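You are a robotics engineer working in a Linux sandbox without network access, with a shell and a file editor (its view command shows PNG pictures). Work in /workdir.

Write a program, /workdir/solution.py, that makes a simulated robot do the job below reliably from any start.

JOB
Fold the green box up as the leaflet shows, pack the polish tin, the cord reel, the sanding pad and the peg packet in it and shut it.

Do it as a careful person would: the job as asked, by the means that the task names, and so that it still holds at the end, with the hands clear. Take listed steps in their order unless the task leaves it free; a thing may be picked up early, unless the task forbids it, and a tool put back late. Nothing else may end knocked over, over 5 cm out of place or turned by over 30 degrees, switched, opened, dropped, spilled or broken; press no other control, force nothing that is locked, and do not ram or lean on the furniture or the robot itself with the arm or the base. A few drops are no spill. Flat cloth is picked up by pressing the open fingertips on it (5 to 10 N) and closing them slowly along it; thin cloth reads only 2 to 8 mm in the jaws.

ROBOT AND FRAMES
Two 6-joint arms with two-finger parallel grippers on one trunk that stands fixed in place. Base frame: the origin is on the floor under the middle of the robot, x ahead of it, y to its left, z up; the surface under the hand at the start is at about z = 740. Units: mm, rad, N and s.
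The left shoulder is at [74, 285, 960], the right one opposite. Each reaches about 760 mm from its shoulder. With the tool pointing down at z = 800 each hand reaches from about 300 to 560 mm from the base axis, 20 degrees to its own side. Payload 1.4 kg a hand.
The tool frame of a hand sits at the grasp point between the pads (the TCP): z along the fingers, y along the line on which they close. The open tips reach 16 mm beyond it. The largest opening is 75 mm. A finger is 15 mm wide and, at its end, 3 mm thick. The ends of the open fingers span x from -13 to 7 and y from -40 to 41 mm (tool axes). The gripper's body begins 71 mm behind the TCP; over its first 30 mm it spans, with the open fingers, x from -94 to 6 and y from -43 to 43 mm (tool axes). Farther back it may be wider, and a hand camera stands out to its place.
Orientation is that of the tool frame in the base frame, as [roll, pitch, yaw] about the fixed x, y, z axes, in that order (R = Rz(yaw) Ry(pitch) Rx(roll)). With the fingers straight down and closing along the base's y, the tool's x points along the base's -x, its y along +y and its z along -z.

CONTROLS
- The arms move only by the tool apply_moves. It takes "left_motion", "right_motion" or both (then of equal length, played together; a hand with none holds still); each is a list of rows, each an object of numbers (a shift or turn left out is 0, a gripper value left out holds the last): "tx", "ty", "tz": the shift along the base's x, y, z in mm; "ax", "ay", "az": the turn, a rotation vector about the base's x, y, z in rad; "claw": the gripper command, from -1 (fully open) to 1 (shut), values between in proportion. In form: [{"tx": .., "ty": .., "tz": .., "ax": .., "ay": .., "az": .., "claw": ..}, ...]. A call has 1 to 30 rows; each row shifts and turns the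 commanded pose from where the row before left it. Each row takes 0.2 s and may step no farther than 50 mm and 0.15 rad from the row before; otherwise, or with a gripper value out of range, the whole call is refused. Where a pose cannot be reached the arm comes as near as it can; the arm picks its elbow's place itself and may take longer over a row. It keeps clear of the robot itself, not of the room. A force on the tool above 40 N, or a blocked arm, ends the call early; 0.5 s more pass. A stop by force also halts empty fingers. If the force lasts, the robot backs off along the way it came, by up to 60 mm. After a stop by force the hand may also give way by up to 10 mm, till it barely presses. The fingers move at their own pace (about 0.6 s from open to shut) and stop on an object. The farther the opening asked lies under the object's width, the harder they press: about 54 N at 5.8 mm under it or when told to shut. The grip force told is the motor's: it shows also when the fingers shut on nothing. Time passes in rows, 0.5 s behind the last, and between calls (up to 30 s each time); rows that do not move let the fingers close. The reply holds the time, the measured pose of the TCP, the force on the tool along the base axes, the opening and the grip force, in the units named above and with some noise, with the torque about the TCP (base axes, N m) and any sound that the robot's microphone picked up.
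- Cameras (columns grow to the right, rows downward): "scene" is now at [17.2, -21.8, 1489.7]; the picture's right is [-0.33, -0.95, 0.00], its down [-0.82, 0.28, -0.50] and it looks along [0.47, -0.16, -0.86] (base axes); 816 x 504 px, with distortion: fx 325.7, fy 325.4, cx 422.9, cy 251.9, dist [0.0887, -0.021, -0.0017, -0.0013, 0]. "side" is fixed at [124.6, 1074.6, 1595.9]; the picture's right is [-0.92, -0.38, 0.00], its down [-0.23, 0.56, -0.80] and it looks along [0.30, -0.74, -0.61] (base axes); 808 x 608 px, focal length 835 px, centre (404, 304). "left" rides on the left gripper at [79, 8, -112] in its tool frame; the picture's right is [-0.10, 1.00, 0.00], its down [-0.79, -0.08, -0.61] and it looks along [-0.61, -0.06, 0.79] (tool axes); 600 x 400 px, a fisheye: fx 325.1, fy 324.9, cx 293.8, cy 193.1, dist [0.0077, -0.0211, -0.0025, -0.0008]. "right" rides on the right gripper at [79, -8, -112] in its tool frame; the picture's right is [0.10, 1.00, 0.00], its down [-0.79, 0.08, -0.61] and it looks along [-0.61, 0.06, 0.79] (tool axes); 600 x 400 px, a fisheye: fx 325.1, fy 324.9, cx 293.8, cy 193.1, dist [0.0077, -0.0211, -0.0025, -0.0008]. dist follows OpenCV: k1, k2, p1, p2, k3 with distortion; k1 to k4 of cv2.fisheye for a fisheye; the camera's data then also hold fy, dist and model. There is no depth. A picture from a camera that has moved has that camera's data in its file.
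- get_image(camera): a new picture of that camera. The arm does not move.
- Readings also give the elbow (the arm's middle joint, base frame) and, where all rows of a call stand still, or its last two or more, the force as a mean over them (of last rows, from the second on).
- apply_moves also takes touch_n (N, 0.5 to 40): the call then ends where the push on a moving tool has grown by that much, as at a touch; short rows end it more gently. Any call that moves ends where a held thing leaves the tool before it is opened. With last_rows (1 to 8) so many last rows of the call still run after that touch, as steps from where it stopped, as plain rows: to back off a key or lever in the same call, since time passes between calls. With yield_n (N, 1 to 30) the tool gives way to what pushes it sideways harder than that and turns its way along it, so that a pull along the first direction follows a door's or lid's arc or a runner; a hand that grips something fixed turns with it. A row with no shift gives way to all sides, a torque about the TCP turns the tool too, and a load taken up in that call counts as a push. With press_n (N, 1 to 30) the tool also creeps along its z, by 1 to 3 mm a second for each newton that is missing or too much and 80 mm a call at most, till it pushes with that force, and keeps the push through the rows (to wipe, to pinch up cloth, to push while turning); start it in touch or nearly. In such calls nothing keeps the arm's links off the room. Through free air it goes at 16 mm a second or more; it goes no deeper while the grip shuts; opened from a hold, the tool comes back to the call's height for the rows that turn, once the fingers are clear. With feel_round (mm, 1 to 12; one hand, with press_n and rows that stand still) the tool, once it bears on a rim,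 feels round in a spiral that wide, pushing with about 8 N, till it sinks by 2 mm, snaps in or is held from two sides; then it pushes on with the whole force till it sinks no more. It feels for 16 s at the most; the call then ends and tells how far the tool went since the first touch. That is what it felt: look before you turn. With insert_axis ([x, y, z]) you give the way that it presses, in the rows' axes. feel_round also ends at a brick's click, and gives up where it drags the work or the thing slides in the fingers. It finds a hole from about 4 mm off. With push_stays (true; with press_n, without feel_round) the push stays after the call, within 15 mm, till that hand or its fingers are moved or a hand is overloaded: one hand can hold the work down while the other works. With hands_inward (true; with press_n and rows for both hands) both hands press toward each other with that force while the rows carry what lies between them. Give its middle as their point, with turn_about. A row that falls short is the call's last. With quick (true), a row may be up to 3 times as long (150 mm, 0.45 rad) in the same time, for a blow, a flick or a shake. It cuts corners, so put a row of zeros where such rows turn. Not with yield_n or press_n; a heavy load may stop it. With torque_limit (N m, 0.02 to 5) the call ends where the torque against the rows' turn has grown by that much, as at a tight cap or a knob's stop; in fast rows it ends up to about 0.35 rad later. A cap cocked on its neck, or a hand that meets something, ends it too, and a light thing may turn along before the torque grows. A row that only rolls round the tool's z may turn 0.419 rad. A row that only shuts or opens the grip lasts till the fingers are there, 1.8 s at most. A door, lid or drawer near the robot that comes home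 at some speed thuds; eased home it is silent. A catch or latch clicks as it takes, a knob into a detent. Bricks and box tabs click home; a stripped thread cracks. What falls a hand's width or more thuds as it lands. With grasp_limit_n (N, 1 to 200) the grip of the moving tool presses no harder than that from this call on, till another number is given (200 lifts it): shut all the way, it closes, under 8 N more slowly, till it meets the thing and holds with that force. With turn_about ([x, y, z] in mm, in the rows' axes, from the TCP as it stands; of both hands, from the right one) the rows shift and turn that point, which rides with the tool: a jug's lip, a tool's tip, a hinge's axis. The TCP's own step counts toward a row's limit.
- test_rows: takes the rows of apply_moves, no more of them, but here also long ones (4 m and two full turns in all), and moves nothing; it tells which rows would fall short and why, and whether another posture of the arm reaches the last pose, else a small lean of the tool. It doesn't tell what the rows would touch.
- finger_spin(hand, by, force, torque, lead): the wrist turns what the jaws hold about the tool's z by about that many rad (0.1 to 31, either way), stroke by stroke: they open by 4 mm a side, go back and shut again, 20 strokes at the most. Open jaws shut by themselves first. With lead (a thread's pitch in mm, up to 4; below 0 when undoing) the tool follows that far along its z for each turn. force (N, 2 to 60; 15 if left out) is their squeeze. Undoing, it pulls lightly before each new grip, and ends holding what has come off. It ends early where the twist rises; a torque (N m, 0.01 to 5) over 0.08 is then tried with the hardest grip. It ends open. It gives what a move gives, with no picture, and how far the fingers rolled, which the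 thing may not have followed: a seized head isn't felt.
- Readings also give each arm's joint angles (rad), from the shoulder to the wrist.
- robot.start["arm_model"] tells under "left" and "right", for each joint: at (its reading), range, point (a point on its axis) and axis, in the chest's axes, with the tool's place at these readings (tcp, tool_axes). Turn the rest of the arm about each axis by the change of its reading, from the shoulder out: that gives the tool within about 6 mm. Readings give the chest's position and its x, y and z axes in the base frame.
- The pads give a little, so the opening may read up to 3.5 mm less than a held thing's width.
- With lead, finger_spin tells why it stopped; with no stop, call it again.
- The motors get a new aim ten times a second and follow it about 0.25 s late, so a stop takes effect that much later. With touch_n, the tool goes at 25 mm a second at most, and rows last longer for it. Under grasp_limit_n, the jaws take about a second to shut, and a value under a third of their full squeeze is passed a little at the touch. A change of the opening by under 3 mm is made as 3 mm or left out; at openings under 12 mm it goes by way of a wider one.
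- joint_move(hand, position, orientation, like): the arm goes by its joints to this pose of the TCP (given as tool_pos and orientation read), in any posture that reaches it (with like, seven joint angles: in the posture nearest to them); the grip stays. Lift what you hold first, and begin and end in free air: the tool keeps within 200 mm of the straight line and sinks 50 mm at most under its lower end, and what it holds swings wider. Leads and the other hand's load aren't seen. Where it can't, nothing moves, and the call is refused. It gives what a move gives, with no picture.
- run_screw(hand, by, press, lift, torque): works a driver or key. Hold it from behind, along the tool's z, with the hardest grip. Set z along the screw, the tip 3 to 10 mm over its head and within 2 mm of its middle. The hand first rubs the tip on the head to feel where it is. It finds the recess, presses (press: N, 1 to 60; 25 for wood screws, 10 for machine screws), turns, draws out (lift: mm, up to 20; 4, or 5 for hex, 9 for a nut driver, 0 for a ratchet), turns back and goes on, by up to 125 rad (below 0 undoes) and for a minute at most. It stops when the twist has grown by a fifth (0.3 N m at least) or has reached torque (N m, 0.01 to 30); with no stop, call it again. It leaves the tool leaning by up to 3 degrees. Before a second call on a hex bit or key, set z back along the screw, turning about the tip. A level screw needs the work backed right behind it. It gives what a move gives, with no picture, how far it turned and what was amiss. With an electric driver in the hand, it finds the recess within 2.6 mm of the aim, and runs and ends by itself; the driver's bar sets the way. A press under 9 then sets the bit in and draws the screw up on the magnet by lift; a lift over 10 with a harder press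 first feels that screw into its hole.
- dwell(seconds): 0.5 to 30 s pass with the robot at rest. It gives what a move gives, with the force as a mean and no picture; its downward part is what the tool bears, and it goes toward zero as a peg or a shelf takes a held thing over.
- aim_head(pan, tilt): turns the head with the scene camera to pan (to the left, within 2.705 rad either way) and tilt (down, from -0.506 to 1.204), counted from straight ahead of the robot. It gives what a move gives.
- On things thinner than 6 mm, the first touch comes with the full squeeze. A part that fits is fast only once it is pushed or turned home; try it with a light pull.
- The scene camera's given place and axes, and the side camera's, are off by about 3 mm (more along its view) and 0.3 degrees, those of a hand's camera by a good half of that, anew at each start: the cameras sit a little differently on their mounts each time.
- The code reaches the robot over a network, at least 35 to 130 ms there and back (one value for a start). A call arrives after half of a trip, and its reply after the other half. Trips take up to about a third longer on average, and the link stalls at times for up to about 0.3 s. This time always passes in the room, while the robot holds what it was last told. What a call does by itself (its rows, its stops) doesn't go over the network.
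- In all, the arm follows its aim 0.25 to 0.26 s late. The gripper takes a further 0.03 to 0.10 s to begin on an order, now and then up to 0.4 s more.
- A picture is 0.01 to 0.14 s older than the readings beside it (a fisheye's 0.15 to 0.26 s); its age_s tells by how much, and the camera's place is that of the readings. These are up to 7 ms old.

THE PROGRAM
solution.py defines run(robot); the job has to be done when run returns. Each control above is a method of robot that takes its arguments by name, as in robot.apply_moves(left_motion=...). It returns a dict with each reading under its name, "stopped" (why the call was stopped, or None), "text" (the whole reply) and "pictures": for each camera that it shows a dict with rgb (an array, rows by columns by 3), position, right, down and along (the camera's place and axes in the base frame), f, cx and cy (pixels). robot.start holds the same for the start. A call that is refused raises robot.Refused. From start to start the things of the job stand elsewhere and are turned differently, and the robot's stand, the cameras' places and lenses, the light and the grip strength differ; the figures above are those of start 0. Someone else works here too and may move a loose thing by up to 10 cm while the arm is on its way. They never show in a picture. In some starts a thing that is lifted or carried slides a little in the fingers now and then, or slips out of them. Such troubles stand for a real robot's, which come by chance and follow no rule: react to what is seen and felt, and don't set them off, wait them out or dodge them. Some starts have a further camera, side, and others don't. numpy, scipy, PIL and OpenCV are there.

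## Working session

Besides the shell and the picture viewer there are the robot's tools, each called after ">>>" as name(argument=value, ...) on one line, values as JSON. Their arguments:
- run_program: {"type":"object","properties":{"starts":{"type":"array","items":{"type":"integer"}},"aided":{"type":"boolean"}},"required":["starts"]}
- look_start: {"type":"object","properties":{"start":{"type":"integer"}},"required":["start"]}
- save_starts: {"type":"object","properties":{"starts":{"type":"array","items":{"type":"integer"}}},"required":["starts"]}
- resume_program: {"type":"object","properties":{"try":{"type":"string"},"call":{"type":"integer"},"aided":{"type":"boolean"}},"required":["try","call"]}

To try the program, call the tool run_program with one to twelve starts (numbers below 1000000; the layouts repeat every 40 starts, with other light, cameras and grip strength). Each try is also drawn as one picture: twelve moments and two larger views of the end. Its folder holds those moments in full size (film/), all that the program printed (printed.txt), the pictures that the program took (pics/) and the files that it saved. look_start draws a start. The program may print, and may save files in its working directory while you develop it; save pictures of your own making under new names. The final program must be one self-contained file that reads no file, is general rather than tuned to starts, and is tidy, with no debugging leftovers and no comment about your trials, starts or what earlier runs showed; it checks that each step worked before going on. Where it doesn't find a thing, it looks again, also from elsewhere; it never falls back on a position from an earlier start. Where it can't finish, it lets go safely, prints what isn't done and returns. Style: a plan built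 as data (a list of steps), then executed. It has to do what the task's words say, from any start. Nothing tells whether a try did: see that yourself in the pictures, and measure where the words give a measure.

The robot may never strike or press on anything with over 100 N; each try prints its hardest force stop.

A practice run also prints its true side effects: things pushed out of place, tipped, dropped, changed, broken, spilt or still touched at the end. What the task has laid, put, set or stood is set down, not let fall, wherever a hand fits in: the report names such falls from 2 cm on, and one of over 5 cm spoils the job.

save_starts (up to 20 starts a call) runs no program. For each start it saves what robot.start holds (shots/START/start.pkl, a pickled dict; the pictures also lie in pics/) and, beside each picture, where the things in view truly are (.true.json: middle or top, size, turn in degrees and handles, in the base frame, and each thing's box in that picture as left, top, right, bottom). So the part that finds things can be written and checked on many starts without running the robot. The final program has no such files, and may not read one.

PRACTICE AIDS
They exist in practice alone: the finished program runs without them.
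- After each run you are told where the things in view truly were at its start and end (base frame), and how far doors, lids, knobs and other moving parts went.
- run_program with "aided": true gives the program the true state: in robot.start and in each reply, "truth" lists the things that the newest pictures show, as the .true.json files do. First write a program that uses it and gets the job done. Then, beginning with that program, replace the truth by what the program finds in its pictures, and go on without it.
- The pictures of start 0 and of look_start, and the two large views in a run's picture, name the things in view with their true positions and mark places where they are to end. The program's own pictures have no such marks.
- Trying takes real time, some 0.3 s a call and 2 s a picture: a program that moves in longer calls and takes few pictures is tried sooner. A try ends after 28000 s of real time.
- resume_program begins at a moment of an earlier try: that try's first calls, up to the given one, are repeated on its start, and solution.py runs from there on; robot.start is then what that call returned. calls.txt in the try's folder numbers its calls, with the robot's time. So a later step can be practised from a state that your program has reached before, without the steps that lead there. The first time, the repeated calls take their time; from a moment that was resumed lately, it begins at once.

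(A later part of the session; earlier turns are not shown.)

```bash
cd /workdir; ls; ls dev runs | head -120; wc -l dev/*.py; cat dev/mk.sh dev/o.sh
```

```text
__pycache__
dev
pics
runs
shots
solution.py
start0
tmp
dev:
cal8.py
crop.py
e1.py
e10.py
e11.py
e12.py
e13.py
e14.py
e15.py
e16.py
e17.py
e18.py
e19.py
e2.py
e20.py
e21.py
e22.py
e23.py
e24.py
e25.py
e3.py
e4.py
e5.py
e6.py
e7.py
e8.py
e9.py
lib0.py
lib1.py
mk.sh
mont.py
o.sh
prim.py
rig.py
vis0.py

runs:
003_start8
004_start48
004_start8
005_start8
006_start8
007_start8
008_start8
009_start8
010_start8
011_start8
012_start8
013_start8
014_start8
015_start8
016_start8
017_start8
018_start8
019_start8
020_start8
021_start8
022_start8
023_start8
024_start8
025_start8
026_start8
027_start8
028_start8
029_start8
030_start8
031_start8
032_start8
033_start8
034_start8
035_start8
036_start8
037_start8
038_start8
039_start8
040_start48
040_start8
041_start8
042_start8
043_start8
    3 dev/cal8.py
   11 dev/crop.py
   32 dev/e1.py
   11 dev/e10.py
   17 dev/e11.py
   10 dev/e12.py
   21 dev/e13.py
   23 dev/e14.py
   19 dev/e15.py
   27 dev/e16.py
   33 dev/e17.py
   12 dev/e18.py
    7 dev/e19.py
   17 dev/e2.py
   19 dev/e20.py
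   11 dev/e21.py
   21 dev/e22.py
   10 dev/e23.py
   24 dev/e24.py
   19 dev/e25.py
   27 dev/e3.py
    9 dev/e4.py
   14 dev/e5.py
   29 dev/e6.py
   35 dev/e7.py
    9 dev/e8.py
   17 dev/e9.py
   59 dev/lib0.py
   45 dev/lib1.py
   15 dev/mont.py
  199 dev/prim.py
  119 dev/rig.py
   85 dev/vis0.py
 1009 total
#!/bin/bash
# mk.sh eN [run mark]
cd /workdir; sed -n '1,$p' dev/vis0.py > solution.py; cat dev/rig.py dev/cal8.py dev/prim.py dev/$1.py >> solution.py
if [ -n "$2" ]; then f=$(ls runs/$2*/mark_$3.txt); echo "STATE=$(cat $f)" >> solution.py; ls -d runs/$2*; cut -c1-12 $f; fi
python3 -m py_compile solution.py
#!/bin/bash
cd /workdir; d=$(ls -d runs/* | tail -1); cat $d/out.txt | sed 's,front ear,fe,g;s,back ear,be,g;s,left ,L,g;s,right ,R,g' | cut -c1-220; grep -A12 Traceback $d/printed.txt
```

```bash
cd /workdir; cat dev/rig.py
```

```text
import numpy as np, cv2, pickle, time
from scipy.spatial.transform import Rotation as Rot
inv=np.linalg.inv
def A(*a): return np.array(a,float)
def rv(v): return cv2.Rodrigues(np.asarray(v,float))[0]
def logr(R): return Rot.from_matrix(R).as_rotvec()
def rx(d): return rv([np.radians(d),0,0])
def ry(d): return rv([0,np.radians(d),0])
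def rz(d): return rv([0,0,np.radians(d)])
DOWN=np.diag([-1.,1,-1])
KP=A(72,72,72,16,16,8)
KNOWN=('time:','left_','right_','chest','head pan','left joints allow','right joints allow','taken','stops so far')
def lean(az,tilt,spin=0):
    a=np.radians(az); return rv(np.radians(tilt)*A(np.sin(a),-np.cos(a),0))@rz(spin)@DOWN
def boxT(x,y,deg): return T_(rz(deg),A(x,y,740))
def flat(x,y,deg): return T_(rz(deg),A(x,y,0))
SHOULDER={'left':A(60,300,960),'right':A(60,-300,960)}
LOW=A(-2.5,-1.536,-1.25,-1.536,-1.536,-2.059); HIGH=A(2.5,2.059,1.484,1.536,1.536,2.059)
TOOL=np.array([[0,0,1.],[0,1,0],[-1,0,0]])
LINKS=((A(0,0,0),2),(A(20,0,0),1),(A(0,0,264),1),(A(245,0,60),1),(A(74,0,0),2),(A(0,0,0),0))
def fk(h,q):
    p=SHOULDER[h].copy(); R=np.eye(3); pts=[]; axs=[]
    for (d,i),a in zip(LINKS,q):
        p=p+R@d; pts.append(p); axs.append(R[:,i]); R=R@rv(np.eye(3)[i]*a)
    return T_(R@TOOL,p+R@A(166.3,0,-44)),np.array(pts),np.array(axs)
def ik(h,T):
    w=T[:3,3]-166.3*T[:3,2]-44*T[:3,0]-SHOULDER[h]; a=np.arctan2(w[1],w[0])
    M=rv([0,0,-a])@T[:3,:3]@TOOL.T
    e=np.arcsin(np.clip(M[1,0],-1,1)); g=np.arctan2(-M[2,0],M[0,0]); f=np.arctan2(-M[1,2],M[1,1])
    if g<-np.pi/2: g+=2*np.pi
    r,z=np.hypot(w[0],w[1])-20-74*np.cos(g),w[2]+74*np.sin(g); L1,L2=264.,np.hypot(245,60)
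    bend=np.arccos(np.clip((r*r+z*z-L1*L1-L2*L2)/(2*L1*L2),-1,1))
    b=np.arctan2(r,z)-np.arctan2(L2*np.sin(bend),L1+L2*np.cos(bend)); c=bend-np.pi/2+np.arctan2(60,245)
    return A(a,b,c,g-b-c,e,f)
def room(q): return np.degrees(np.minimum(q-LOW,HIGH-q)).min()
class K:
    def __init__(s,p,R,o=None,F=(0,0,0),tip=(-3,0,16),n=None,clamp=False):
        s.p=np.asarray(p,float); s.R=R; s.o=o; s.F=np.asarray(F,float); s.tip=np.asarray(tip,float); s.n=n; s.clamp=clamp
class Rig:
    hide=()
    def __init__(s,robot,state):
        s.r=robot; s.key={h:(np.array(a),np.array(b)) for h,(a,b) in state.get('key',{}).items()}; s.last={}; s.truth={}; s.n=state.get('n',0); s.note(robot.start)
        s.cal={h:np.array(v) for h,v in state['cal'].items()}; s.B=np.array(state['B'])
        s.cmd={h:np.array(state['cmd'][h]) if 'cmd' in state else s.read(h) for h in s.cal}
        s.o=dict(state.get('o',{h:75. for h in s.cal}))
    def mark(s,name):
        st=dict(key={h:(a.tolist(),b.tolist()) for h,(a,b) in s.key.items()},n=s.n,cal={h:v.tolist() for h,v in s.cal.items()},B=s.B.tolist(),cmd={h:v.tolist() for h,v in s.cmd.items()},o={h:float(v) for h,v in s.o.items()})
        open(f'mark_{name}.txt','w').write(repr(st)); s.p('MARK',name,s.n)
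    def p(s,*a):
        np.set_printoptions(precision=1, suppress=True, linewidth=200)
        with open('out.txt','a') as f: print(*a,file=f)
    def note(s,r):
        s.last={**s.last,**r}
        for t in r.get('truth') or []: s.truth[t['name'].replace('green box ','')]=t
        for l in r['text'].split('\n'):
            if not any(l.startswith(k) for k in KNOWN): s.p(f'  [{s.n}] TEXT',l[:200])
        return r
    def call(s,name,**k):
        s.n+=1; return s.note(getattr(s.r,name)(**k))
    def wait(s,t): return s.call('dwell',seconds=t)
    def pic(s,cam): return s.call('get_image',camera=cam)['pictures'][cam]
    def read(s,h): return toolT(s.last,h)
    def opening(s,h): return s.last[h+'_opening']
    def q(s,h): return ik(h,s.read(h))
    def parts(s,h):
        x=s.cal[h]; c=A(400,0,800); R=rv(x[9:12]/200)
        return T_(R,c-R@c+x[6:9]),T_(np.eye(3),x[12:15]),x[:6]/200*(A(1,1,1,1,-1,1) if h=='right' else A(-1,1,1,1,1,-1))
    def true(s,h):
        L,Rr,dq=s.parts(h); return L@fk(h,s.q(h)+dq)[0]@Rr
    def tip(s,h,W=None,tip=(-3,0,16)): return (inv(s.B if W is None else W)@s.true(h)@np.r_[tip,1])[:3]
    def aim(s,h,k,W,q0):
        L,Rr,dq=s.parts(h); T=W@T_(k.R,k.p-k.R@k.tip)
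        q=ik(h,inv(L)@T@inv(Rr)); Tt,pts,axs=fk(h,q)
        push=np.cross(axs,(Tt@np.r_[k.tip,1])[:3]-pts)@(W[:3,:3]@k.F)/1000/KP
        c=q+push-dq
        if room(c)<0: s.p('UNREACH',h,k.p,c*57.3)
        return fk(h,np.clip(c,LOW,HIGH))[0],q
    def rows(s,h,keys,W,step,turn):
        out=[]; T0=s.cmd[h]; q=s.q(h); o0=s.o[h]
        for k in keys:
            T,q=s.aim(h,k,W,q); d=T[:3,3]-T0[:3,3]; w=logr(T[:3,:3]@T0[:3,:3].T)
            n=max(k.n or 1,int(np.ceil(max(np.linalg.norm(d)/step,np.linalg.norm(w)/turn))))
            for i in range(n):
                row=dict(zip(('tx','ty','tz','ax','ay','az'),map(float,np.r_[d,w]/n)))
                if k.clamp: row['claw']=1.
                elif k.o is not None: row['claw']=float(np.clip(1-(o0+(k.o-o0)*(i+1)/n)/37.5,-1,1))
                out.append(row)
            T0=T
            if k.o is not None: o0=k.o
        s.cmd[h]=T0; s.o[h]=o0
        return out
    def go(s,keys,W=None,step=20,turn=0.12,**kw):
        W=s.B if W is None else W
        keys={h:k if isinstance(k,list) else [k] for h,k in keys.items()}
        rows={h:s.rows(h,k,W,step,turn) for h,k in keys.items()}
        for h,k in keys.items(): s.key[h]=(W@T_(k[-1].R,k[-1].p),k[-1].tip)
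        m=max(len(r) for r in rows.values())
        for r in rows.values(): r+=[{'tx':0.}]*(m-len(r))
        for i in range(0,m,30):
            r=s.call('apply_moves',**{h+'_motion':v[i:i+30] for h,v in rows.items()},**kw)
            if i+30>=m:
                with open('sag.txt','a') as f:
                    for h in rows: print(s.n,h,*ik(h,s.cmd[h]).round(4),*s.q(h).round(4),*r[h+'_wrist_force'],int(bool(r['stopped'])),file=f)
            if r['stopped'] or 'out of reach' in r['text']:
                s.p('   SHORT/STOP',r['stopped'])
                for h in rows: s.cmd[h]=s.read(h)
                return False
        return True
    def show(s,h,tag='',W=None,tip=(-3,0,16)):
        W=s.B if W is None else W; R=W[:3,:3].T
        s.p(f"[{s.n}] {tag} {h[0]} tip={s.tip(h,W,tip)} F={R@s.last[h+'_wrist_force']} open={s.last[h+'_opening']}")
    def look(s,cam,tag=''):
        s.pic(cam); b=s.truth.get('green box',{})
        s.p(f'   [{s.n}]',tag,'t',s.last['time'],b.get('centre'),b.get('yaw'),b.get('tilt'),' '.join(f"{k}={t['now']:.0f}" for k,t in sorted(s.truth.items()) if 'now' in t and abs(t['now'])>1.5 and k not in s.hide))
    def locate(s):
        """box pose from the truth of the panels that lie flat or whose pivots are on the base"""
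        s.pic('scene'); b=s.truth['green box']; c=np.array(b['centre'][:2]); yaw=b['yaw']
        s.B=boxT(c[0],c[1],yaw)
    def ang(s,name): return s.truth[name]['now']
```

```bash
cd /workdir; cat dev/prim.py; cat dev/cal8.py
```

```text
def straddle(side,d,z,roll,o,D=0,pitch=0,n=None,clamp=False,push=0):
    R=rx(pitch)@lean(180,roll,90*side)
    return K((d,0,z),R,o,(push,0,-D),(-3,np.sign(R[0,1])*o/2,16),n,clamp)
def crease(g,h,W,L,name,side,pitch=0,stages=3,hold=10,last=19,roll=35):
    def S(*a,**k): return straddle(side,*a,**{**k,'pitch':pitch+k.get('pitch',0)})
    def go(*keys,**kw): return g.go({h:list(keys)},W,**kw)
    def log(tag): g.pic(h); g.p(f'   [{g.n}] {tag} open={g.opening(h)} {name}={g.ang(name)} tip={g.tip(h,W)}')
    D=20; d=min(24,68-L); o=min(75,L+d+8)
    go(S(d,75,-2.5,o),step=40); go(S(d,8,-2.5,o),S(d,3,-2.5,o,n=2),S(d,3,-2.5,o,D,n=3))
    go(S(d,3,-2.5,L+d,D,n=3,clamp=True),grasp_limit_n=16)
    c=g.opening(h)
    go(*[S(d,3,r,c-r*.15,D,n=2,clamp=True) for r in (8,18,28)]); log('rolled')
    g.o[h]=g.opening(h)
    if stages==1:
        go(S(d,3,28,o,10,n=3),S(d,3,10,o),S(d,75,0,o)); log('rest'); return
    go(S(d,3,28,o,10,n=3),S(d,3,-2.5,o,10),S(d,3,-2.5,o,D))
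    go(S(d,3,-2.5,g.opening(h)-12,D,n=3,clamp=True),grasp_limit_n=18)
    for i in range(10):
        c=g.opening(h)
        if c<5: break
        go(S(d*min(1,c/50),3,-2.5,max(3,c-8),D,pitch=12*(-1)**i,n=4,clamp=True))
    log(f'wiggled {i}')
    x=g.tip(h,W)[0]; W=W@flat(x,0,0)
    go(S(1.4,3,0,2.8,8,n=3,clamp=True),grasp_limit_n=200); go(S(1.4,4,30,2.8,8,n=6,clamp=True)); log('over')
    g.o[h]=3; go(S(1.4,4,0,2.8,5,n=4,clamp=True),S(1.4,3,0,40,3,n=4),S(1.4,55,0,40)); log('rest')
    if stages==2: return
    d=min(L-4,69-L*np.cos(np.radians(58)))
    go(S(d,55,0,75),S(d,6,0,75),S(d,3,0,75,D,n=3))
    go(S(d,3,0,d+8,D,n=4,push=2),S(d,3,roll,d+2,D,n=3,push=5)); log('up')
    for c in np.linspace(d+2,last,4)[1:]: go(S(d,3,roll,c,D+2,n=3,push=5)); log('down')
    g.wait(hold); log('held')
    go(S(d,3,roll,50,10,n=5),S(d,3,0,75,5,n=3),S(d,75,0,75)); log('rest')

HINGES={'front wall':('base',(0,-86.5),(-1,0)),'wall top':('front wall',(0,-134.6),(-1,0)),'inner wall':('wall top',(0,-141.4),(-1,0)),
 'back wall':('base',(0,86.5),(1,0)),'lid':('back wall',(0,134.5),(1,0)),'lid flap':('lid',(0,297.5),(1,0))}
for nm,sg in (('left',-1),('right',1)):
    HINGES[nm+' side']=('base',(sg*86.5,0),(0,-sg)); HINGES[nm+' front ear']=(nm+' side',(0,-83.3),(-1,0))
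    HINGES[nm+' back ear']=(nm+' side',(0,83.3),(1,0)); HINGES[nm+' lid wing']=('lid',(sg*82,0),(0,-sg))
def panel(name,ang):
    if name=='base': return np.eye(4)
    par,pt,ax=HINGES[name]; R=rv(np.radians(ang.get(name,0))*A(*ax,0)); c=A(*pt,1.4)
    return panel(par,ang)@T_(R,c-R@c)
def at(T,*p): return (T@np.r_[p,1])[:3]
def park(g,h): g.go({h:K((250,400 if h=='left' else -400,950),DOWN,75)},np.eye(4),step=45)
def rise(g,h,z=110):
    T=inv(g.B)@g.true(h); p=at(T,-3,0,16); g.go({h:K((p[0],p[1],z),T[:3,:3])},step=25)
def hold(g,h,u,v,R,N=15,o=60):
    g.go({h:K((u,v,110),R,o,tip=(5,0,16))},step=40)
    g.go({h:[K((u,v,10),R,tip=(5,0,16)),K((u,v,3),R,tip=(5,0,16),n=2),K((u,v,3),R,F=(0,0,-N),tip=(5,0,16),n=3)]})
def ear(g,h,su,sv,R,theta,top=122,wait=8):
    nm=('left' if su<0 else 'right'); name=nm+(' front ear' if sv<0 else ' back ear')
    def P(a,z=22,off=9):
        T=panel(name,{nm+' side':theta+(8 if 10<a<70 else 0),name:a}); p=at(T,su*(86.5+35),sv*(83.3+45),-off); return K((p[0],p[1],z),R,0)
    g.go({h:P(-25,110)},step=40); g.go({h:P(-25)}); g.look(h,'before')
    g.go({h:[P(a) for a in (0,20,40,60,80,100,top)]},step=8); g.look(h,'pushed'); g.show(h)
    g.wait(wait); g.look(h,'held')
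    g.go({h:[P(90),P(55,off=14),P(55,110,14)]},step=15); g.look(h,'rest')

def peg(O,I,F=(0,0),n=None,side=1,clamp=False):
    d=np.subtract(I,O); o=np.hypot(*d); R=lean(0,np.degrees(np.arctan2(d[1],d[0])),90*side)
    return K((I[0],0,I[1]),R,o,(F[0],0,F[1]),(-3,np.sign(R[0,1])*o/2,16),n,clamp)
def tipk(I,tilt,o,F=(0,0),n=None,side=1,clamp=False):
    R=lean(0,tilt,90*side); return K((I[0],0,I[1]),R,o,(F[0],0,F[1]),(-3,np.sign(R[0,1])*o/2,16),n,clamp)
def ear(g,h,su,sv,R,theta,top=150,wait=8):
    nm=('left' if su<0 else 'right'); name=nm+(' front ear' if sv<0 else ' back ear')
    def P(a,z=24,off=8,f=0):
        T=panel(name,{nm+' side':theta,name:a}); p=at(T,su*(86.5+33),sv*(83.3+45),-off); return K((p[0],p[1],z),R,0,F=T[:3,2]*f*A(1,1,0))
    g.go({h:P(-25,100)},step=40); g.go({h:P(-25)})
    g.go({h:[P(a,f=1.5) for a in np.linspace(0,top,8)]},step=10)
    g.wait(wait); g.look(h,'held')
    g.go({h:[P(115),P(80,off=12),P(80,100,12)]},step=15); g.look(h,'rest')
def away(g,h): 
    rise(g,h); g.go({h:K((0,220 if h=='left' else -220,120),DOWN)},step=40)
def carry(g,h,name,to,spin=0,spin2=0,z=0):
    g.pic('scene'); c=A(*g.truth[name]['centre']); I=np.eye(4); T=(-3,0,8)
    R=lean(0,0,spin); R2=lean(0,0,spin2); up=A(0,0,95); to=A(to[0],to[1],c[2]+z)
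    g.go({h:K(c+up,R,75,tip=T)},I,step=40); g.go({h:[K(c,R,tip=T),K(c,R,tip=T,n=5,clamp=True)]},I,grasp_limit_n=15); g.o[h]=w=g.opening(h)
    g.go({h:[K(c+up,R,tip=T),K(to+up,R2,tip=T),K(to+A(0,0,8),R2,tip=T),K(to,R2,tip=T,n=3),K(to,R2,min(75,w+12),tip=T,n=3),K(to+up,R2,tip=T)]},I)

def rise(g,h,z=110):
    T,tip=g.key[h] if h in g.key else (g.true(h),A(0,0,0)); p=T[:3,3]
    g.go({h:[K(p+A(0,0,4),T[:3,:3],tip=tip,n=3),K((p[0],p[1],max(p[2],740+z)),T[:3,:3],tip=tip)]},np.eye(4),step=25)
def chain(a1,a2,a3):
    P=A(0,1.4)
    for L,a in ((48.1,a1),(6.8,a1+a2)): P=P+L*A(-np.cos(np.radians(a)),np.sin(np.radians(a)))
    return P
def sweep(g,h,W,R,name,r=32,start=40,top=175,wait=1,k=0.2,rest=60,push=4):
    def P(a,f=0,off=4.5,dz=0):
        t=np.radians(a); n=A(np.sin(t),0,np.cos(t))
        return K(A(-r*np.cos(t),0,1.4+r*np.sin(t)+dz)-off*n,W[:3,:3].T@g.B[:3,:3]@R,0,F=f*n)
    def f(a): return 1+max(0,k*np.radians(a-max(rest,.55*a))/r*1000)
    g.go({h:P(start,off=10,dz=75)},W,step=40); g.go({h:P(start,off=10)},W)
    for part in np.array_split(np.linspace(start+10,top,12),3):
        g.go({h:[P(a,f(a)+(push if a>top-1 else 0)) for a in part]},W,step=8); g.show(h,f'{part[-1]:.0f}',W); g.pic(h); g.p('    ',name,g.ang(name))
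    if wait: g.wait(wait)
    g.go({h:[P(a,f) for a,f in ((150,3),(125,1),(100,0),(75,0))]+[P(75,dz=60)]},W,step=12); g.look(h,'rest')
def sweep(g,h,W,R,name,r=33,start=40,top=130,wait=10,k=0.2,rest=60,enter=True,leave=True):
    R=W[:3,:3].T@g.B[:3,:3]@R
    def P(a,f=0,off=4.5,d=(0,0,0)):
        t=np.radians(a); n=A(np.sin(t),0,np.cos(t))
        return K(A(-r*np.cos(t),0,1.4+r*np.sin(t))-off*n+d,R,0,F=f*n)
    def f(a): return max(0,k*np.radians(a-max(rest,.55*a))/r*1000)
    if enter: g.go({h:P(start,off=10,d=(0,0,75))},W,step=40); g.go({h:P(start,off=10)},W)
    bias=A(0,0,0); a0=start
    for a in [*np.arange(top,95,-20)[::-1],top]:
        g.go({h:[P(b,f(b),d=bias) for b in np.linspace(a0,a,5)[1:]]},W,step=8); a0=a
        e=P(a).p-g.tip(h,W); bias=bias+.9*e*A(1,0,1); g.pic(h); g.p('    ',g.n,name,a,g.ang(name),e,bias)
    while wait>0: g.wait(min(30,wait)); wait-=30
    g.go({h:[P(a,f(a)*.5) for a in np.linspace(top,start+15,5)[1:]]},W,step=12)
    if leave: g.go({h:P(start+15,d=(0,0,70))},W)
    g.look(h,'rest')
def sync(g,h):
    T=g.cmd[h]; g.call('joint_move',hand=h,position=T[:3,3].tolist(),orientation=Rot.from_matrix(T[:3,:3]).as_euler('xyz').tolist())
def servo(g,h,W,keys,bias,gain=.9,reps=2,tol=2.5,mask=(1,1,1),cap=25,**kw):
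    for i in range(reps):
        ks=[K(k.p+bias,k.R,k.o,k.F,k.tip,k.n,k.clamp) for k in (keys if i==0 else keys[-1:])]
        g.go({h:ks},W,**kw); e=(keys[-1].p-g.tip(h,W,keys[-1].tip))*mask
        bias=np.clip(bias+gain*e,-cap,cap)
        if np.linalg.norm(e)<tol: break
    return bias
def pegO(O,tilt,o,F=(0,0),n=None,side=-1,clamp=False):
    R=lean(0,tilt,90*side); return K((O[0],0,O[1]),R,o,(F[0],0,F[1]),(-3,-np.sign(R[0,1])*o/2,16),n,clamp)
def pegOI(O,I,F=(0,0),**k):
    d=np.subtract(I,O); return pegO(O,np.degrees(np.arctan2(d[1],d[0])),np.hypot(*d),F,**k)
def sweep(g,h,W,R,name,r=33,start=40,top=132,wait=4,k=0.22,rest=60):
    R=W[:3,:3].T@g.B[:3,:3]@R
    def P(a,f=0,off=4.5,d=(0,0,0)):
        t=np.radians(a); n=A(np.sin(t),0,np.cos(t))
        return K(A(-r*np.cos(t),0,1.4+r*np.sin(t))-off*n+d,R,0,F=f*n)
    def f(a): return max(0,k*np.radians(a-max(rest,.55*a))/r*1000)
    g.go({h:P(start,off=10,d=(0,0,75))},W,step=40); g.go({h:P(start,off=10)},W)
    bias=A(0,0,0); a0=start
    for a in [*np.arange(top,95,-20)[::-1],top,top,top,top]:
        g.go({h:[P(b,f(b),d=bias) for b in np.linspace(a0,a,5 if a>a0 else 3)[1:]]},W,step=8); a0=a
        e=P(a).p-g.tip(h,W); lag=e@P(a,1).F; bias=np.clip(bias+1.3*e*A(1,0,1),-25,25); g.pic(h); g.p('    ',g.n,name,a,g.ang(name),e,bias)
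        if a==top and lag<.8: break
    g.wait(wait)
    g.go({h:[P(a,f(a)*.5) for a in np.linspace(top,start+15,5)[1:]]+[P(start+15,d=(0,0,70))]},W,step=12)
    g.look(h,'rest')
def ear(g,h,su,sv,R,theta,top=128,wait=4):
    nm=('left' if su<0 else 'right'); name=nm+(' front ear' if sv<0 else ' back ear')
    def P(a,dz=0,off=7,f=0):
        T=panel(name,{nm+' side':theta,name:a}); return K(at(T,su*(86.5+17),sv*(83.3+40),-off)+A(0,0,dz),R,0,F=T[:3,2]*f*A(1,1,0))
    g.go({h:P(-25,80)},step=40); g.go({h:P(-25)})
    g.go({h:[P(a,f=1.2) for a in np.linspace(0,top,8)]},step=10)
    g.wait(wait); g.look(h,'held')
    g.go({h:[P(100),P(65,off=12),P(65,80,12)]},step=15); g.look(h,'rest')
def pinchup(g,h,W,L,name,side,d,pitch=0):
    def S(*a,**k): return straddle(side,*a,**{**k,'pitch':pitch+k.get('pitch',0)})
    def go(*keys,**kw): return g.go({h:list(keys)},W,**kw)
    def log(tag): g.pic(h); g.p(f'   [{g.n}] {tag} open={g.opening(h)} {name}={g.ang(name)} tip={g.tip(h,W)}')
    D=20; o=min(75,L+d+8)
    go(S(d,75,-2.5,o),step=40); sync(g,h); go(S(d,8,-2.5,o),S(d,3,-2.5,o,n=2),S(d,3,-2.5,o,D,n=3))
    go(S(d,3,-2.5,L+d,D,n=3,clamp=True),grasp_limit_n=16)
    c=g.opening(h)
    go(*[S(d,3,r,c-r*.15,D,n=2,clamp=True) for r in (8,18,28)]); log('rolled')
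    g.o[h]=g.opening(h)
    go(S(d,3,28,o,10,n=3),S(d,3,-2.5,o,10),S(d,3,-2.5,o,D))
    go(S(d,3,-2.5,g.opening(h)-12,D,n=3,clamp=True),grasp_limit_n=18)
    for i in range(14):
        c=g.opening(h)
        if c<5: break
        go(S(d*min(1,c/50),3,-2.5,max(3,c-8),D,pitch=12*(-1)**i,n=4,clamp=True))
    log(f'wiggled {i}')
    p=g.tip(h,W); return W@flat(p[0],p[1],0)
def overroll(g,h,W,side,roll=30,pitch=0,wait=3):
    def S(*a,**k): return straddle(side,*a,pitch=pitch,**k)
    g.go({h:S(0,3,0,2.8,8,n=3,clamp=True)},W,grasp_limit_n=200); g.go({h:S(0,4,roll,2.8,8,n=6,clamp=True)},W); g.wait(wait); g.look(h,'over')
    g.go({h:S(0,4,0,2.8,5,n=4,clamp=True)},W); g.o[h]=3
def unpinch(g,h,W,side,pitch=0):
    g.go({h:[straddle(side,0,3,0,40,3,pitch,n=4),straddle(side,0,75,0,40,0,pitch)]},W)
def front_up(g,h,side):
    W=g.B@flat(0,-86.5,90)
    def C(a1,t,F=0):
        P=chain(a1,10,0); a=np.radians(a1)
        k=straddle(side,P[0]+1.4,P[1]+2,t,2.8,n=3,clamp=True); k.F=F*A(np.sin(a),0,np.cos(a)); return k
    g.go({h:[C(a1,t,3) for a1,t in ((20,0),(40,5),(60,12),(75,18))]},W); g.wait(2); g.look(h,'carried')
    P=chain(40,10,0); g.go({h:[C(60,12),C(40,8),straddle(side,P[0]+15,P[1]+2,8,30,n=3),straddle(side,P[0]+25,P[1]+62,8,30)]},W); g.look(h,'rest')
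def sync(g,h,gain=1):
    T,C=g.read(h),g.cmd[h]; g.cmd[h]=T_(rv(gain*logr(T[:3,:3]@C[:3,:3].T))@C[:3,:3],C[:3,3]+gain*(T[:3,3]-C[:3,3]))
def stay(g,h,N):
    r=g.call('apply_moves',**{h+'_motion':[{'tx':0.}]*8},press_n=N,push_stays=True,insert_axis=[0,0,-1]); g.cmd[h]=g.read(h); g.show(h,'stay')
def servo(g,h,W,keys,bias,gain=.9,reps=2,tol=2.5,mask=(1,1,1),cap=25,**kw):
    i=0
    while i<reps:
        ks=[K(k.p+bias,k.R,k.o,k.F,k.tip,k.n,k.clamp) for k in keys]; keys=keys[-1:]
        if not g.go({h:ks},W,**kw): i+=.34; g.o[h]=g.opening(h); continue
        i+=1; e=(keys[-1].p-g.tip(h,W,keys[-1].tip))*mask
        bias=np.clip(bias+gain*e,-cap,cap)
        if np.linalg.norm(e)<tol: break
    return bias
def holdside(g,h,v=30,side=-1,pitch=-20,N=15):
    W=g.B@flat(-86.5,v,0)
    def S(x,z,roll,o,D=0,**k):
        R=rx(pitch)@lean(180,roll,90*side); return K((x,0,z),R,o,(0,0,-D),(0,0,16),**k)
    g.go({h:S(-6,100,0,50)},W,step=40); sync(g,h); g.go({h:[S(-6,12,0,50),S(0,7,0,50)]},W)
    g.go({h:[S(0,7,0,20,n=3),S(0,7,0,3,n=5,clamp=True)]},W,grasp_limit_n=200); g.o[h]=3
    k=S(0,7,5,3,N,n=4,clamp=True); g.go({h:k},W); g.show(h,'pinch',W); g.look(h)
    return lambda: g.go({h:k},W)
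CAL8 = {'left': [-1.58, 1.54, -1.07, -14.53, -4.27, 17.45, -17.01, 4.98, 2.27, 0.46, -1.85, 0.29, 0.13, 1.32, -0.53], 'right': [-0.97, 2.96, 3.11, -6.43, -5.31, -1.72, -0.9, -0.87, 7.33, -0.58, -3.29, -0.02, -2.29, -0.68, -0.28]}

MODEL={'left': {'at': [0.86778, 0.49148, 0.0, 1.31772, 1.34321, 1.57411, 0.86516], 'range': [[-2.58309, 3.01942], [-1.53589, 2.05949], [0.0, 0.0], [0.03491, 3.05433], [-1.53589, 1.53589], [0.03491, 3.10669], [-2.05949, 2.05949]], 'point': [[60.0, 300.0, -40.9], [72.9, 284.7, 0.0], [72.9, 284.7, 0.0], [153.5, 189.7, 232.7], [316.5, -2.8, 233.2], [341.6, -32.3, 158.7], [315.9, -1.8, 123.9]], 'axis': [[0.0, 0.0, -1.0], [0.7629, 0.6465, 0.0], [0.0, 0.0, 0.0], [0.7629, 0.6465, 0.0], [0.7629, 0.6465, 0.0], [0.6465, -0.7629, -0.0109], [0.0045, -0.0105, 0.9999]], 'slides': [False, False, False, False, False, False, False], 'tcp': [271.3, -0.3, -6.9], 'tool_axes': [[-1.0, 0.0026, 0.0045], [0.0026, 0.9999, 0.0104], [-0.0045, 0.0105, -0.9999]]}, 'right': {'at': [-0.11746, -0.03002, 0.0, 1.84377, 1.33046, 1.56608, -0.12287], 'range': [[-2.58309, 3.01942], [-1.53589, 2.05949], [0.0, 0.0], [0.03491, 3.05433], [-1.53589, 1.53589], [0.03491, 3.10669], [-2.05949, 2.05949]], 'point': [[60.0, -300.0, -40.9], [79.9, -302.3, 0.0], [79.9, -302.3, 0.0], [72.0, -301.4, 263.9], [322.5, -331.0, 263.2], [361.5, -335.6, 189.1], [322.2, -330.8, 153.9]], 'axis': [[0.0, 0.0, 1.0], [0.1172, 0.9931, 0.0], [0.0, 0.0, 0.0], [0.1172, 0.9931, 0.0], [0.1172, 0.9931, 0.0], [-0.9931, 0.1172, 0.0027], [-0.0021, 0.005, -1.0]], 'slides': [False, False, False, False, False, False, False], 'tcp': [277.9, -330.4, 23.0], 'tool_axes': [[-1.0, -0.0053, 0.0021], [-0.0053, 1.0, 0.005], [-0.0021, 0.005, -1.0]]}}
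```

```bash
cd /workdir; cat dev/e25.py; cat dev/e21.py; cat dev/vis0.py; cat dev/mont.py dev/crop.py; dev/o.sh; ls runs/043_start8 runs/043_start8/pics | head -80
```

```text
def run(robot):
    g=Rig(robot,STATE); h='right'; g.locate(); g.hide=('left back ear','right back ear')
    W=g.B@flat(0,-86.5,90); b=A(0,0,0)
    def go(*keys,**kw):
        nonlocal b
        b=servo(g,h,W,list(keys),b,step=8,**kw); k=keys[-1]; g.show(h,f'{k.p[[0,2]]} b={b} I={g.tip(h,W,k.tip*A(1,-1,1))} LF={g.last["left_wrist_force"][2]}',W,k.tip); g.look(h)
    g.go({h:pegO((-95,100),55,0)},W,step=40); sync(g,h)
    g.go({h:[pegO((-70,14),55,0),pegO((-28,18),55,0)]},W)
    go(pegO((-7,34),50,0,(4,1))); g.wait(2)
    g.go({h:[pegO((-30,28),55,0),pegO((-75,36),55,0),pegO((-75,36),55,42)]},W)
    rise(g,'left'); g.locate(); again=holdside(g,'left'); g.locate(); g.mark('h')
    W=g.B@flat(0,-86.5,90); b=A(0,0,0)
    g.go({h:pegO((-45,34),55,42)},W)
    go(pegO((-2,34),55,42,(5,0)),mask=(0,1,1)); g.mark('f')
    go(pegOI((-2,34),(28,58),(5,-3)),mask=(0,1,1))
    go(pegOI((-2,32),(30,46),(4,-4)),mask=(0,1,1))
    go(pegOI((-2,28),(27,34),(3,-4)),mask=(0,1,1)); g.mark('f2')
    go(pegOI((-2,22),(19,23),(2,-4)),mask=(0,1,1))
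    g.go({h:pegO((-2,20),0,9,(0,-5),n=5,clamp=True)},W,grasp_limit_n=30); g.show(h,'',W); g.look(h); g.mark('f3')
def run(robot):
    g=Rig(robot,STATE); g.locate()
    sweep(g,'right',g.B@flat(86.5,-25,180),lean(90,30,90),'right side')
    for su in (-1,1): ear(g,'right',su,-1,lean(90,35,90),79)
    away(g,'right'); away(g,'left'); g.locate()
    hold(g,'right',0,-45,lean(90,25,90),o=30)
    for su in (-1,1): ear(g,'left',su,1,lean(-90,35,-90),79)
    away(g,'left'); away(g,'right'); g.locate(); g.look('scene'); g.mark('e')
    W=pinchup(g,'right',g.B@flat(0,-141.4,90),47,'inner wall',-1,21); overroll(g,'right',W,-1,35); g.locate()
    hold(g,'left',0,35,lean(-90,38,-90),N=18,o=30)
    front_up(g,'right',-1); g.mark('r')
import numpy as np, cv2, pickle
from scipy.spatial.transform import Rotation as Rot
from scipy.ndimage import map_coordinates
from scipy.optimize import least_squares
np.set_printoptions(precision=2, suppress=True, linewidth=200)
def rv(v): return Rot.from_rotvec(np.asarray(v,float)).as_matrix()
def logr(R): return Rot.from_matrix(R).as_rotvec()
def T_(R,p):
    T=np.eye(4); T[:3,:3]=R; T[:3,3]=p; return T
def camT(p):
    R=np.array([p['right'],p['down'],p['along']]).T; u,_,v=np.linalg.svd(R); return T_(u@v,p['position'])
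def pix(p,q):
    d=np.asarray(p.get('dist',[0]*5)); fy=p.get('fy',p['f'])
    if p.get('model')=='fisheye':
        r=np.hypot(q[...,0],q[...,1])+1e-9; t=np.arctan2(r,q[...,2]); t2=t*t
        k=t*(1+t2*(d[0]+t2*(d[1]+t2*(d[2]+t2*d[3]))))/r; x,y=q[...,0]*k,q[...,1]*k; bad=t>1.2
    else:
        z=np.maximum(q[...,2],1e-3); a,b=q[...,0]/z,q[...,1]/z; r2=a*a+b*b; k=1+r2*(d[0]+r2*(d[1]+r2*d[4]))
        x=a*k+2*d[2]*a*b+d[3]*(r2+2*a*a); y=b*k+d[2]*(r2+2*b*b)+2*d[3]*a*b; bad=r2>2.6
    o=np.stack([p['f']*x+p['cx'],fy*y+p['cy']],-1); o[bad]=-1e4
    return o
def proj(p,T,P): return pix(p,(P-T[:3,3])@T[:3,:3])
def rectify(p,T,B,S=2.5,ur=(-150,150),vr=(-205,350),z=1.4):
    V,U=np.meshgrid(np.arange(*vr,1/S),np.arange(*ur,1/S))
    P=np.stack([U,V,np.full_like(U,z)],-1)@B[:3,:3].T+B[:3,3]
    m=proj(p,T,P).astype(np.float32)
    return cv2.remap(p['rgb'],m[...,0],m[...,1],cv2.INTER_CUBIC),m
HALF=[(0,-188.3),(30,-188.3),(31,-191),(63,-191),(64,-188.3),(80.5,-188.3),(83.5,-141.4),(83.5,-134.6),(86.5,-134.6),(86.5,-86.5),(89.5,-83.3),(89.5,-143),(123,-143),(133,-124),(133,-83.3),(134.5,-83.3),(134.5,83.3),(133,83.3),(133,119),(122,138.3),(89.5,138.3),(89.5,83.3),(86.5,86.5),(86.5,134.5),(82,134.5),(82,140),(97,151),(122,183),(122,275),(82,290),(82,297.5),(77,297.5),(65,336.5),(0,336.5)]
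def edge_samples(half=HALF,step=4,skip=()):
    P=[];N=[];I=[]
    for sg in (1,-1):
        for i in range(len(half)-1):
            a,b=np.array(half[i],float),np.array(half[i+1],float); L=np.linalg.norm(b-a)
            if L<10 or i in skip: continue
            t=(b-a)/L; n=np.array([t[1],-t[0]])
            for s in np.linspace(2.5,L-2.5,max(2,int(L/step))):
                q=a+t*s; P.append([sg*q[0],q[1],1.4]); N.append([sg*n[0],n[1],0]); I.append(i+(100 if sg<0 else 0))
    return np.array(P),np.array(N),np.array(I)
def search(p,T,P,N,rng):
    rgb=p['rgb'].astype(np.float32); g=rgb[...,1]-rgb[...,0]; s=rgb.sum(-1)
    a=proj(p,T,P); t=proj(p,T,P+np.cross(N,[0,0,1.]))-a; n=np.stack([t[:,1],-t[:,0]],-1); n/=np.linalg.norm(n,axis=1,keepdims=True)+1e-9
    n*=np.sign(((proj(p,T,P+N)-a)*n).sum(1))[:,None]
    k=np.arange(-rng-4,rng+4.1,0.5); tt=np.stack([-n[:,1],n[:,0]],-1)
    def prof(im): return np.mean([map_coordinates(im,[(a[:,1]+o*tt[:,1])[:,None]+n[:,1:2]*k,(a[:,0]+o*tt[:,0])[:,None]+n[:,0:1]*k],order=1,cval=np.nan) for o in (-1,0,1)],0)
    G=prof(g); S=prof(s); c=G/(S+30)
    d=np.zeros(len(P)); ok=np.zeros(len(P),bool)
    for i in range(len(P)):
        ins=c[i,:-12]; out=c[i,12:]; so=np.max([S[i,12:],np.r_[S[i,16:],[0]*4]],0); kk=k[6:-6]
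        sc=np.where((ins>0.08)&(out<0.03)&(so>0.7*S[i,:-12]),(c[i,4:-8]-c[i,8:-4])-0.001*np.abs(kk),-1); sc=np.nan_to_num(sc,nan=-1)
        j=np.argmax(sc)
        if sc[j]<=0: continue
        w=G[i,j:j+13]; hi,lo=w[:2].mean(),w[-2:].mean()
        if not hi-lo>10: continue
        d[i]=k[j]+0.5*(np.clip((w-lo)/(hi-lo),-.2,1.2).sum()-0.5); ok[i]=True
    return a+n*d[:,None],n,ok
def fitcam(p,T,P,N,ranges=(30,20,10,5,3)):
    T0=T.copy(); x=np.zeros(6)
    mk=lambda x:T_(rv(x[3:]/200)@T0[:3,:3],T0[:3,3]+x[:3])
    for r in ranges:
        q,n,ok=search(p,mk(x),P,N,r)
        f=lambda x:np.r_[((proj(p,mk(x),P[ok])-q[ok])*n[ok]).sum(1),x/15]
        sol=least_squares(f,x,loss='cauchy',f_scale=max(0.5,r/5)); x=sol.x
    res=np.full(len(P),np.nan); res[ok]=sol.fun[:-6]
    return mk(x),res,np.linalg.inv(sol.jac.T@sol.jac)
class Arm:
    def __init__(s,m,chest=(0,0,960.)):
        k=[0,1,3,4,5,6]; s.k=k
        s.at=np.array(m['at'])[k]; s.rng=np.array(m['range'])[k]; s.pt=np.array(m['point'])[k]+chest; s.ax=np.array(m['axis'])[k]; s.ax/=np.linalg.norm(s.ax,axis=1)[:,None]
        u,_,v=np.linalg.svd(np.array(m['tool_axes']).T); s.T0=T_(u@v,np.array(m['tcp'])+chest)
    def fk(s,q,full=False):
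        T=np.eye(4); pts=[];axs=[];Ts=[]
        for i in range(6):
            pts.append(T[:3,:3]@s.pt[i]+T[:3,3]); axs.append(T[:3,:3]@s.ax[i])
            R=cv2.Rodrigues(s.ax[i]*(q[i]-s.at[i]))[0]; T=T@T_(R,s.pt[i]-R@s.pt[i]); Ts.append(T)
        T=T@s.T0
        return (T,np.array(pts),np.array(axs),Ts) if full else T
    def ik(s,T,q0=None):
        q=(s.at if q0 is None else q0).copy()
        for it in range(60):
            F,pts,axs,_=s.fk(q,True); e=np.r_[T[:3,3]-F[:3,3],200*cv2.Rodrigues(T[:3,:3]@F[:3,:3].T)[0].ravel()]
            if np.linalg.norm(e)<0.02: break
            J=np.vstack([np.cross(axs,F[:3,3]-pts).T,200*axs.T]); dq=np.linalg.solve(J.T@J+100*np.eye(6),J.T@e)
            q=np.clip(q+dq*min(1,0.4/np.abs(dq).max()),s.rng[:,0],s.rng[:,1])
        return q,np.linalg.norm(e)
def toolT(r,h): return T_(Rot.from_euler('xyz',r[h+'_orientation']).as_matrix(),r[h+'_tool_pos'])
import sys,cv2,numpy as np,glob,os
# usage: mont.py run cols width pattern...   -> tmp/m.png
run=sys.argv[1]; cols=int(sys.argv[2]); w=int(sys.argv[3])
d=sorted(glob.glob('runs/*'))[-1] if run=='.' else sorted(glob.glob(f'runs/{run}*'))[0]
fs=[]
for p in sys.argv[4:]:
    fs+=sorted(glob.glob(f'{d}/{p}.png' if '/' in p else f'{d}/pics/{p}.png'))
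ims=[]
for f in fs:
    im=cv2.imread(f); h=int(w*2/3)
    k=min(w/im.shape[1],h/im.shape[0]); im=cv2.resize(im,None,fx=k,fy=k,interpolation=cv2.INTER_AREA if k<1 else cv2.INTER_CUBIC)
    o=np.zeros((h,w,3),np.uint8); o[:im.shape[0],:im.shape[1]]=im[:h,:w]
    cv2.putText(o,os.path.basename(f)[:-4],(3,16),0,0.55,(0,0,255),2); ims.append(o)
while len(ims)%cols: ims.append(np.zeros_like(ims[0]))
cv2.imwrite('tmp/m.png',np.vstack([np.hstack(ims[i:i+cols]) for i in range(0,len(ims),cols)]))
import sys,cv2,numpy as np,glob,os
# crop.py run cols scale x0 y0 x1 y1 patterns
run=sys.argv[1]; cols=int(sys.argv[2]); k=float(sys.argv[3]); x0,y0,x1,y1=map(int,sys.argv[4:8])
d=sorted(glob.glob('runs/*'))[-1] if run=='.' else sorted(glob.glob(f'runs/{run}*'))[0]
ims=[]
for p in sys.argv[8:]:
  for f in sorted(glob.glob(f'{d}/{p}.png' if '/' in p else f'{d}/pics/{p}.png')):
    o=cv2.resize(cv2.imread(f)[y0:y1,x0:x1],None,fx=k,fy=k,interpolation=cv2.INTER_CUBIC)
    cv2.putText(o,os.path.basename(f)[:-4],(3,16),0,0.5,(0,0,255),2); ims.append(o)
while len(ims)%cols: ims.append(np.zeros_like(ims[0]))
cv2.imwrite('tmp/m.png',np.vstack([np.hstack(ims[i:i+cols]) for i in range(0,len(ims),cols)]))
[225] [-7. 34.] b=[ 2.18 -1.85  5.89] I=[-7.56  1.2  31.8 ] LF=20.5 r tip=[-7.56  1.2  31.8 ] F=[-2.45  0.87 -1.8 ] open=0.0
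   [226]  t 514.8 [379.0, -42.0, 741.0] 4.0 0 front wall=75 inner wall=48 Lfe=84 Lside=71 Rfe=84 Rside=70 wall top=10
[234] pinch l tip=[0.4 0.2 7.2] F=[-2.4  2.3 20. ] open=2.4
   [235]  t 528.9 [378.0, -44.0, 741.0] 4.0 0 front wall=37 inner wall=48 Lfe=88 Lside=92 Rfe=70 Rside=70 wall top=10
MARK h 236
[238] [-2. 34.] b=[ 0.  -0.8 -1.8] I=[22.8  0.7 70.7] LF=18.5 r tip=[-0.8  0.9 36. ] F=[-4.3 -1.2  0.2] open=42.0
   [239]  t 532.0 [378.0, -44.0, 741.0] 4.0 0 front wall=85 inner wall=54 Lfe=90 Lside=92 Rfe=92 Rside=70 wall top=11
MARK f 239
[241] [-2. 34.] b=[ 0.  -2.3 -8. ] I=[31.4  0.7 62.3] LF=19.1 r tip=[ 2.4  0.9 37.1] F=[-3.8  0.6  3.9] open=39.0
   [242]  t 534.1 [378.0, -44.0, 741.0] 4.0 0 front wall=90 inner wall=60 Lfe=90 Lside=92 Rfe=103 Rside=74 wall top=15
[244] [-2. 32.] b=[  0.   -4.2 -25. ] I=[32.   0.4 56.8] LF=18.6 r tip=[ 0.9  1.  41. ] F=[-9.   2.7 15.8] open=36.0
   [245]  t 536.4 [378.0, -43.0, 741.0] 4.0 0 front wall=91 inner wall=64 Lfe=90 Lside=92 Rfe=106 Rside=76 wall top=19
[247] [-2. 28.] b=[  0.   -4.6 -25. ] I=[31.4 -0.1 50.4] LF=18.5 r tip=[ 2.9  0.4 42.5] F=[-8.3  4.1 24. ] open=30.6
   [248]  t 538.2 [378.0, -43.0, 741.0] 4.0 0 front wall=91 inner wall=77 Lfe=90 Lside=92 Rfe=106 Rside=81 wall top=19
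MARK f2 248
[250] [-2. 22.] b=[  0.   -3.6 -25. ] I=[24.  -0.6 47.2] LF=18.8 r tip=[ 3.  -0.5 45.4] F=[-3.4  0.2 26.6] open=21.9
   [251]  t 540.6 [378.0, -43.0, 741.0] 4.0 0 front wall=90 inner wall=90 Lfe=90 Lside=92 Rfe=91 Rside=83 wall top=17
[252]  r tip=[ 8.  -0.3 46.5] F=[-0.2  0.1 17.9] open=12.6
   [253]  t 542.2 [378.0, -43.0, 741.0] 4.0 0 front wall=90 inner wall=109 Lfe=90 Lside=92 Rfe=91 Rside=83 wall top=17
MARK f3 253
runs/043_start8:
calls.txt
film
film.png
mark_f.txt
mark_f2.txt
mark_f3.txt
mark_h.txt
out.txt
pics
printed.txt
sag.txt
solution.py

runs/043_start8/pics:
258_right.json
258_right.png
259_scene.json
259_scene.png
264_right.json
264_right.png
268_scene.json
268_scene.png
273_left.json
273_left.png
274_scene.json
274_scene.png
277_right.json
277_right.png
280_right.json
280_right.png
283_right.json
283_right.png
286_right.json
286_right.png
289_right.json
289_right.png
291_right.json
291_right.png
```

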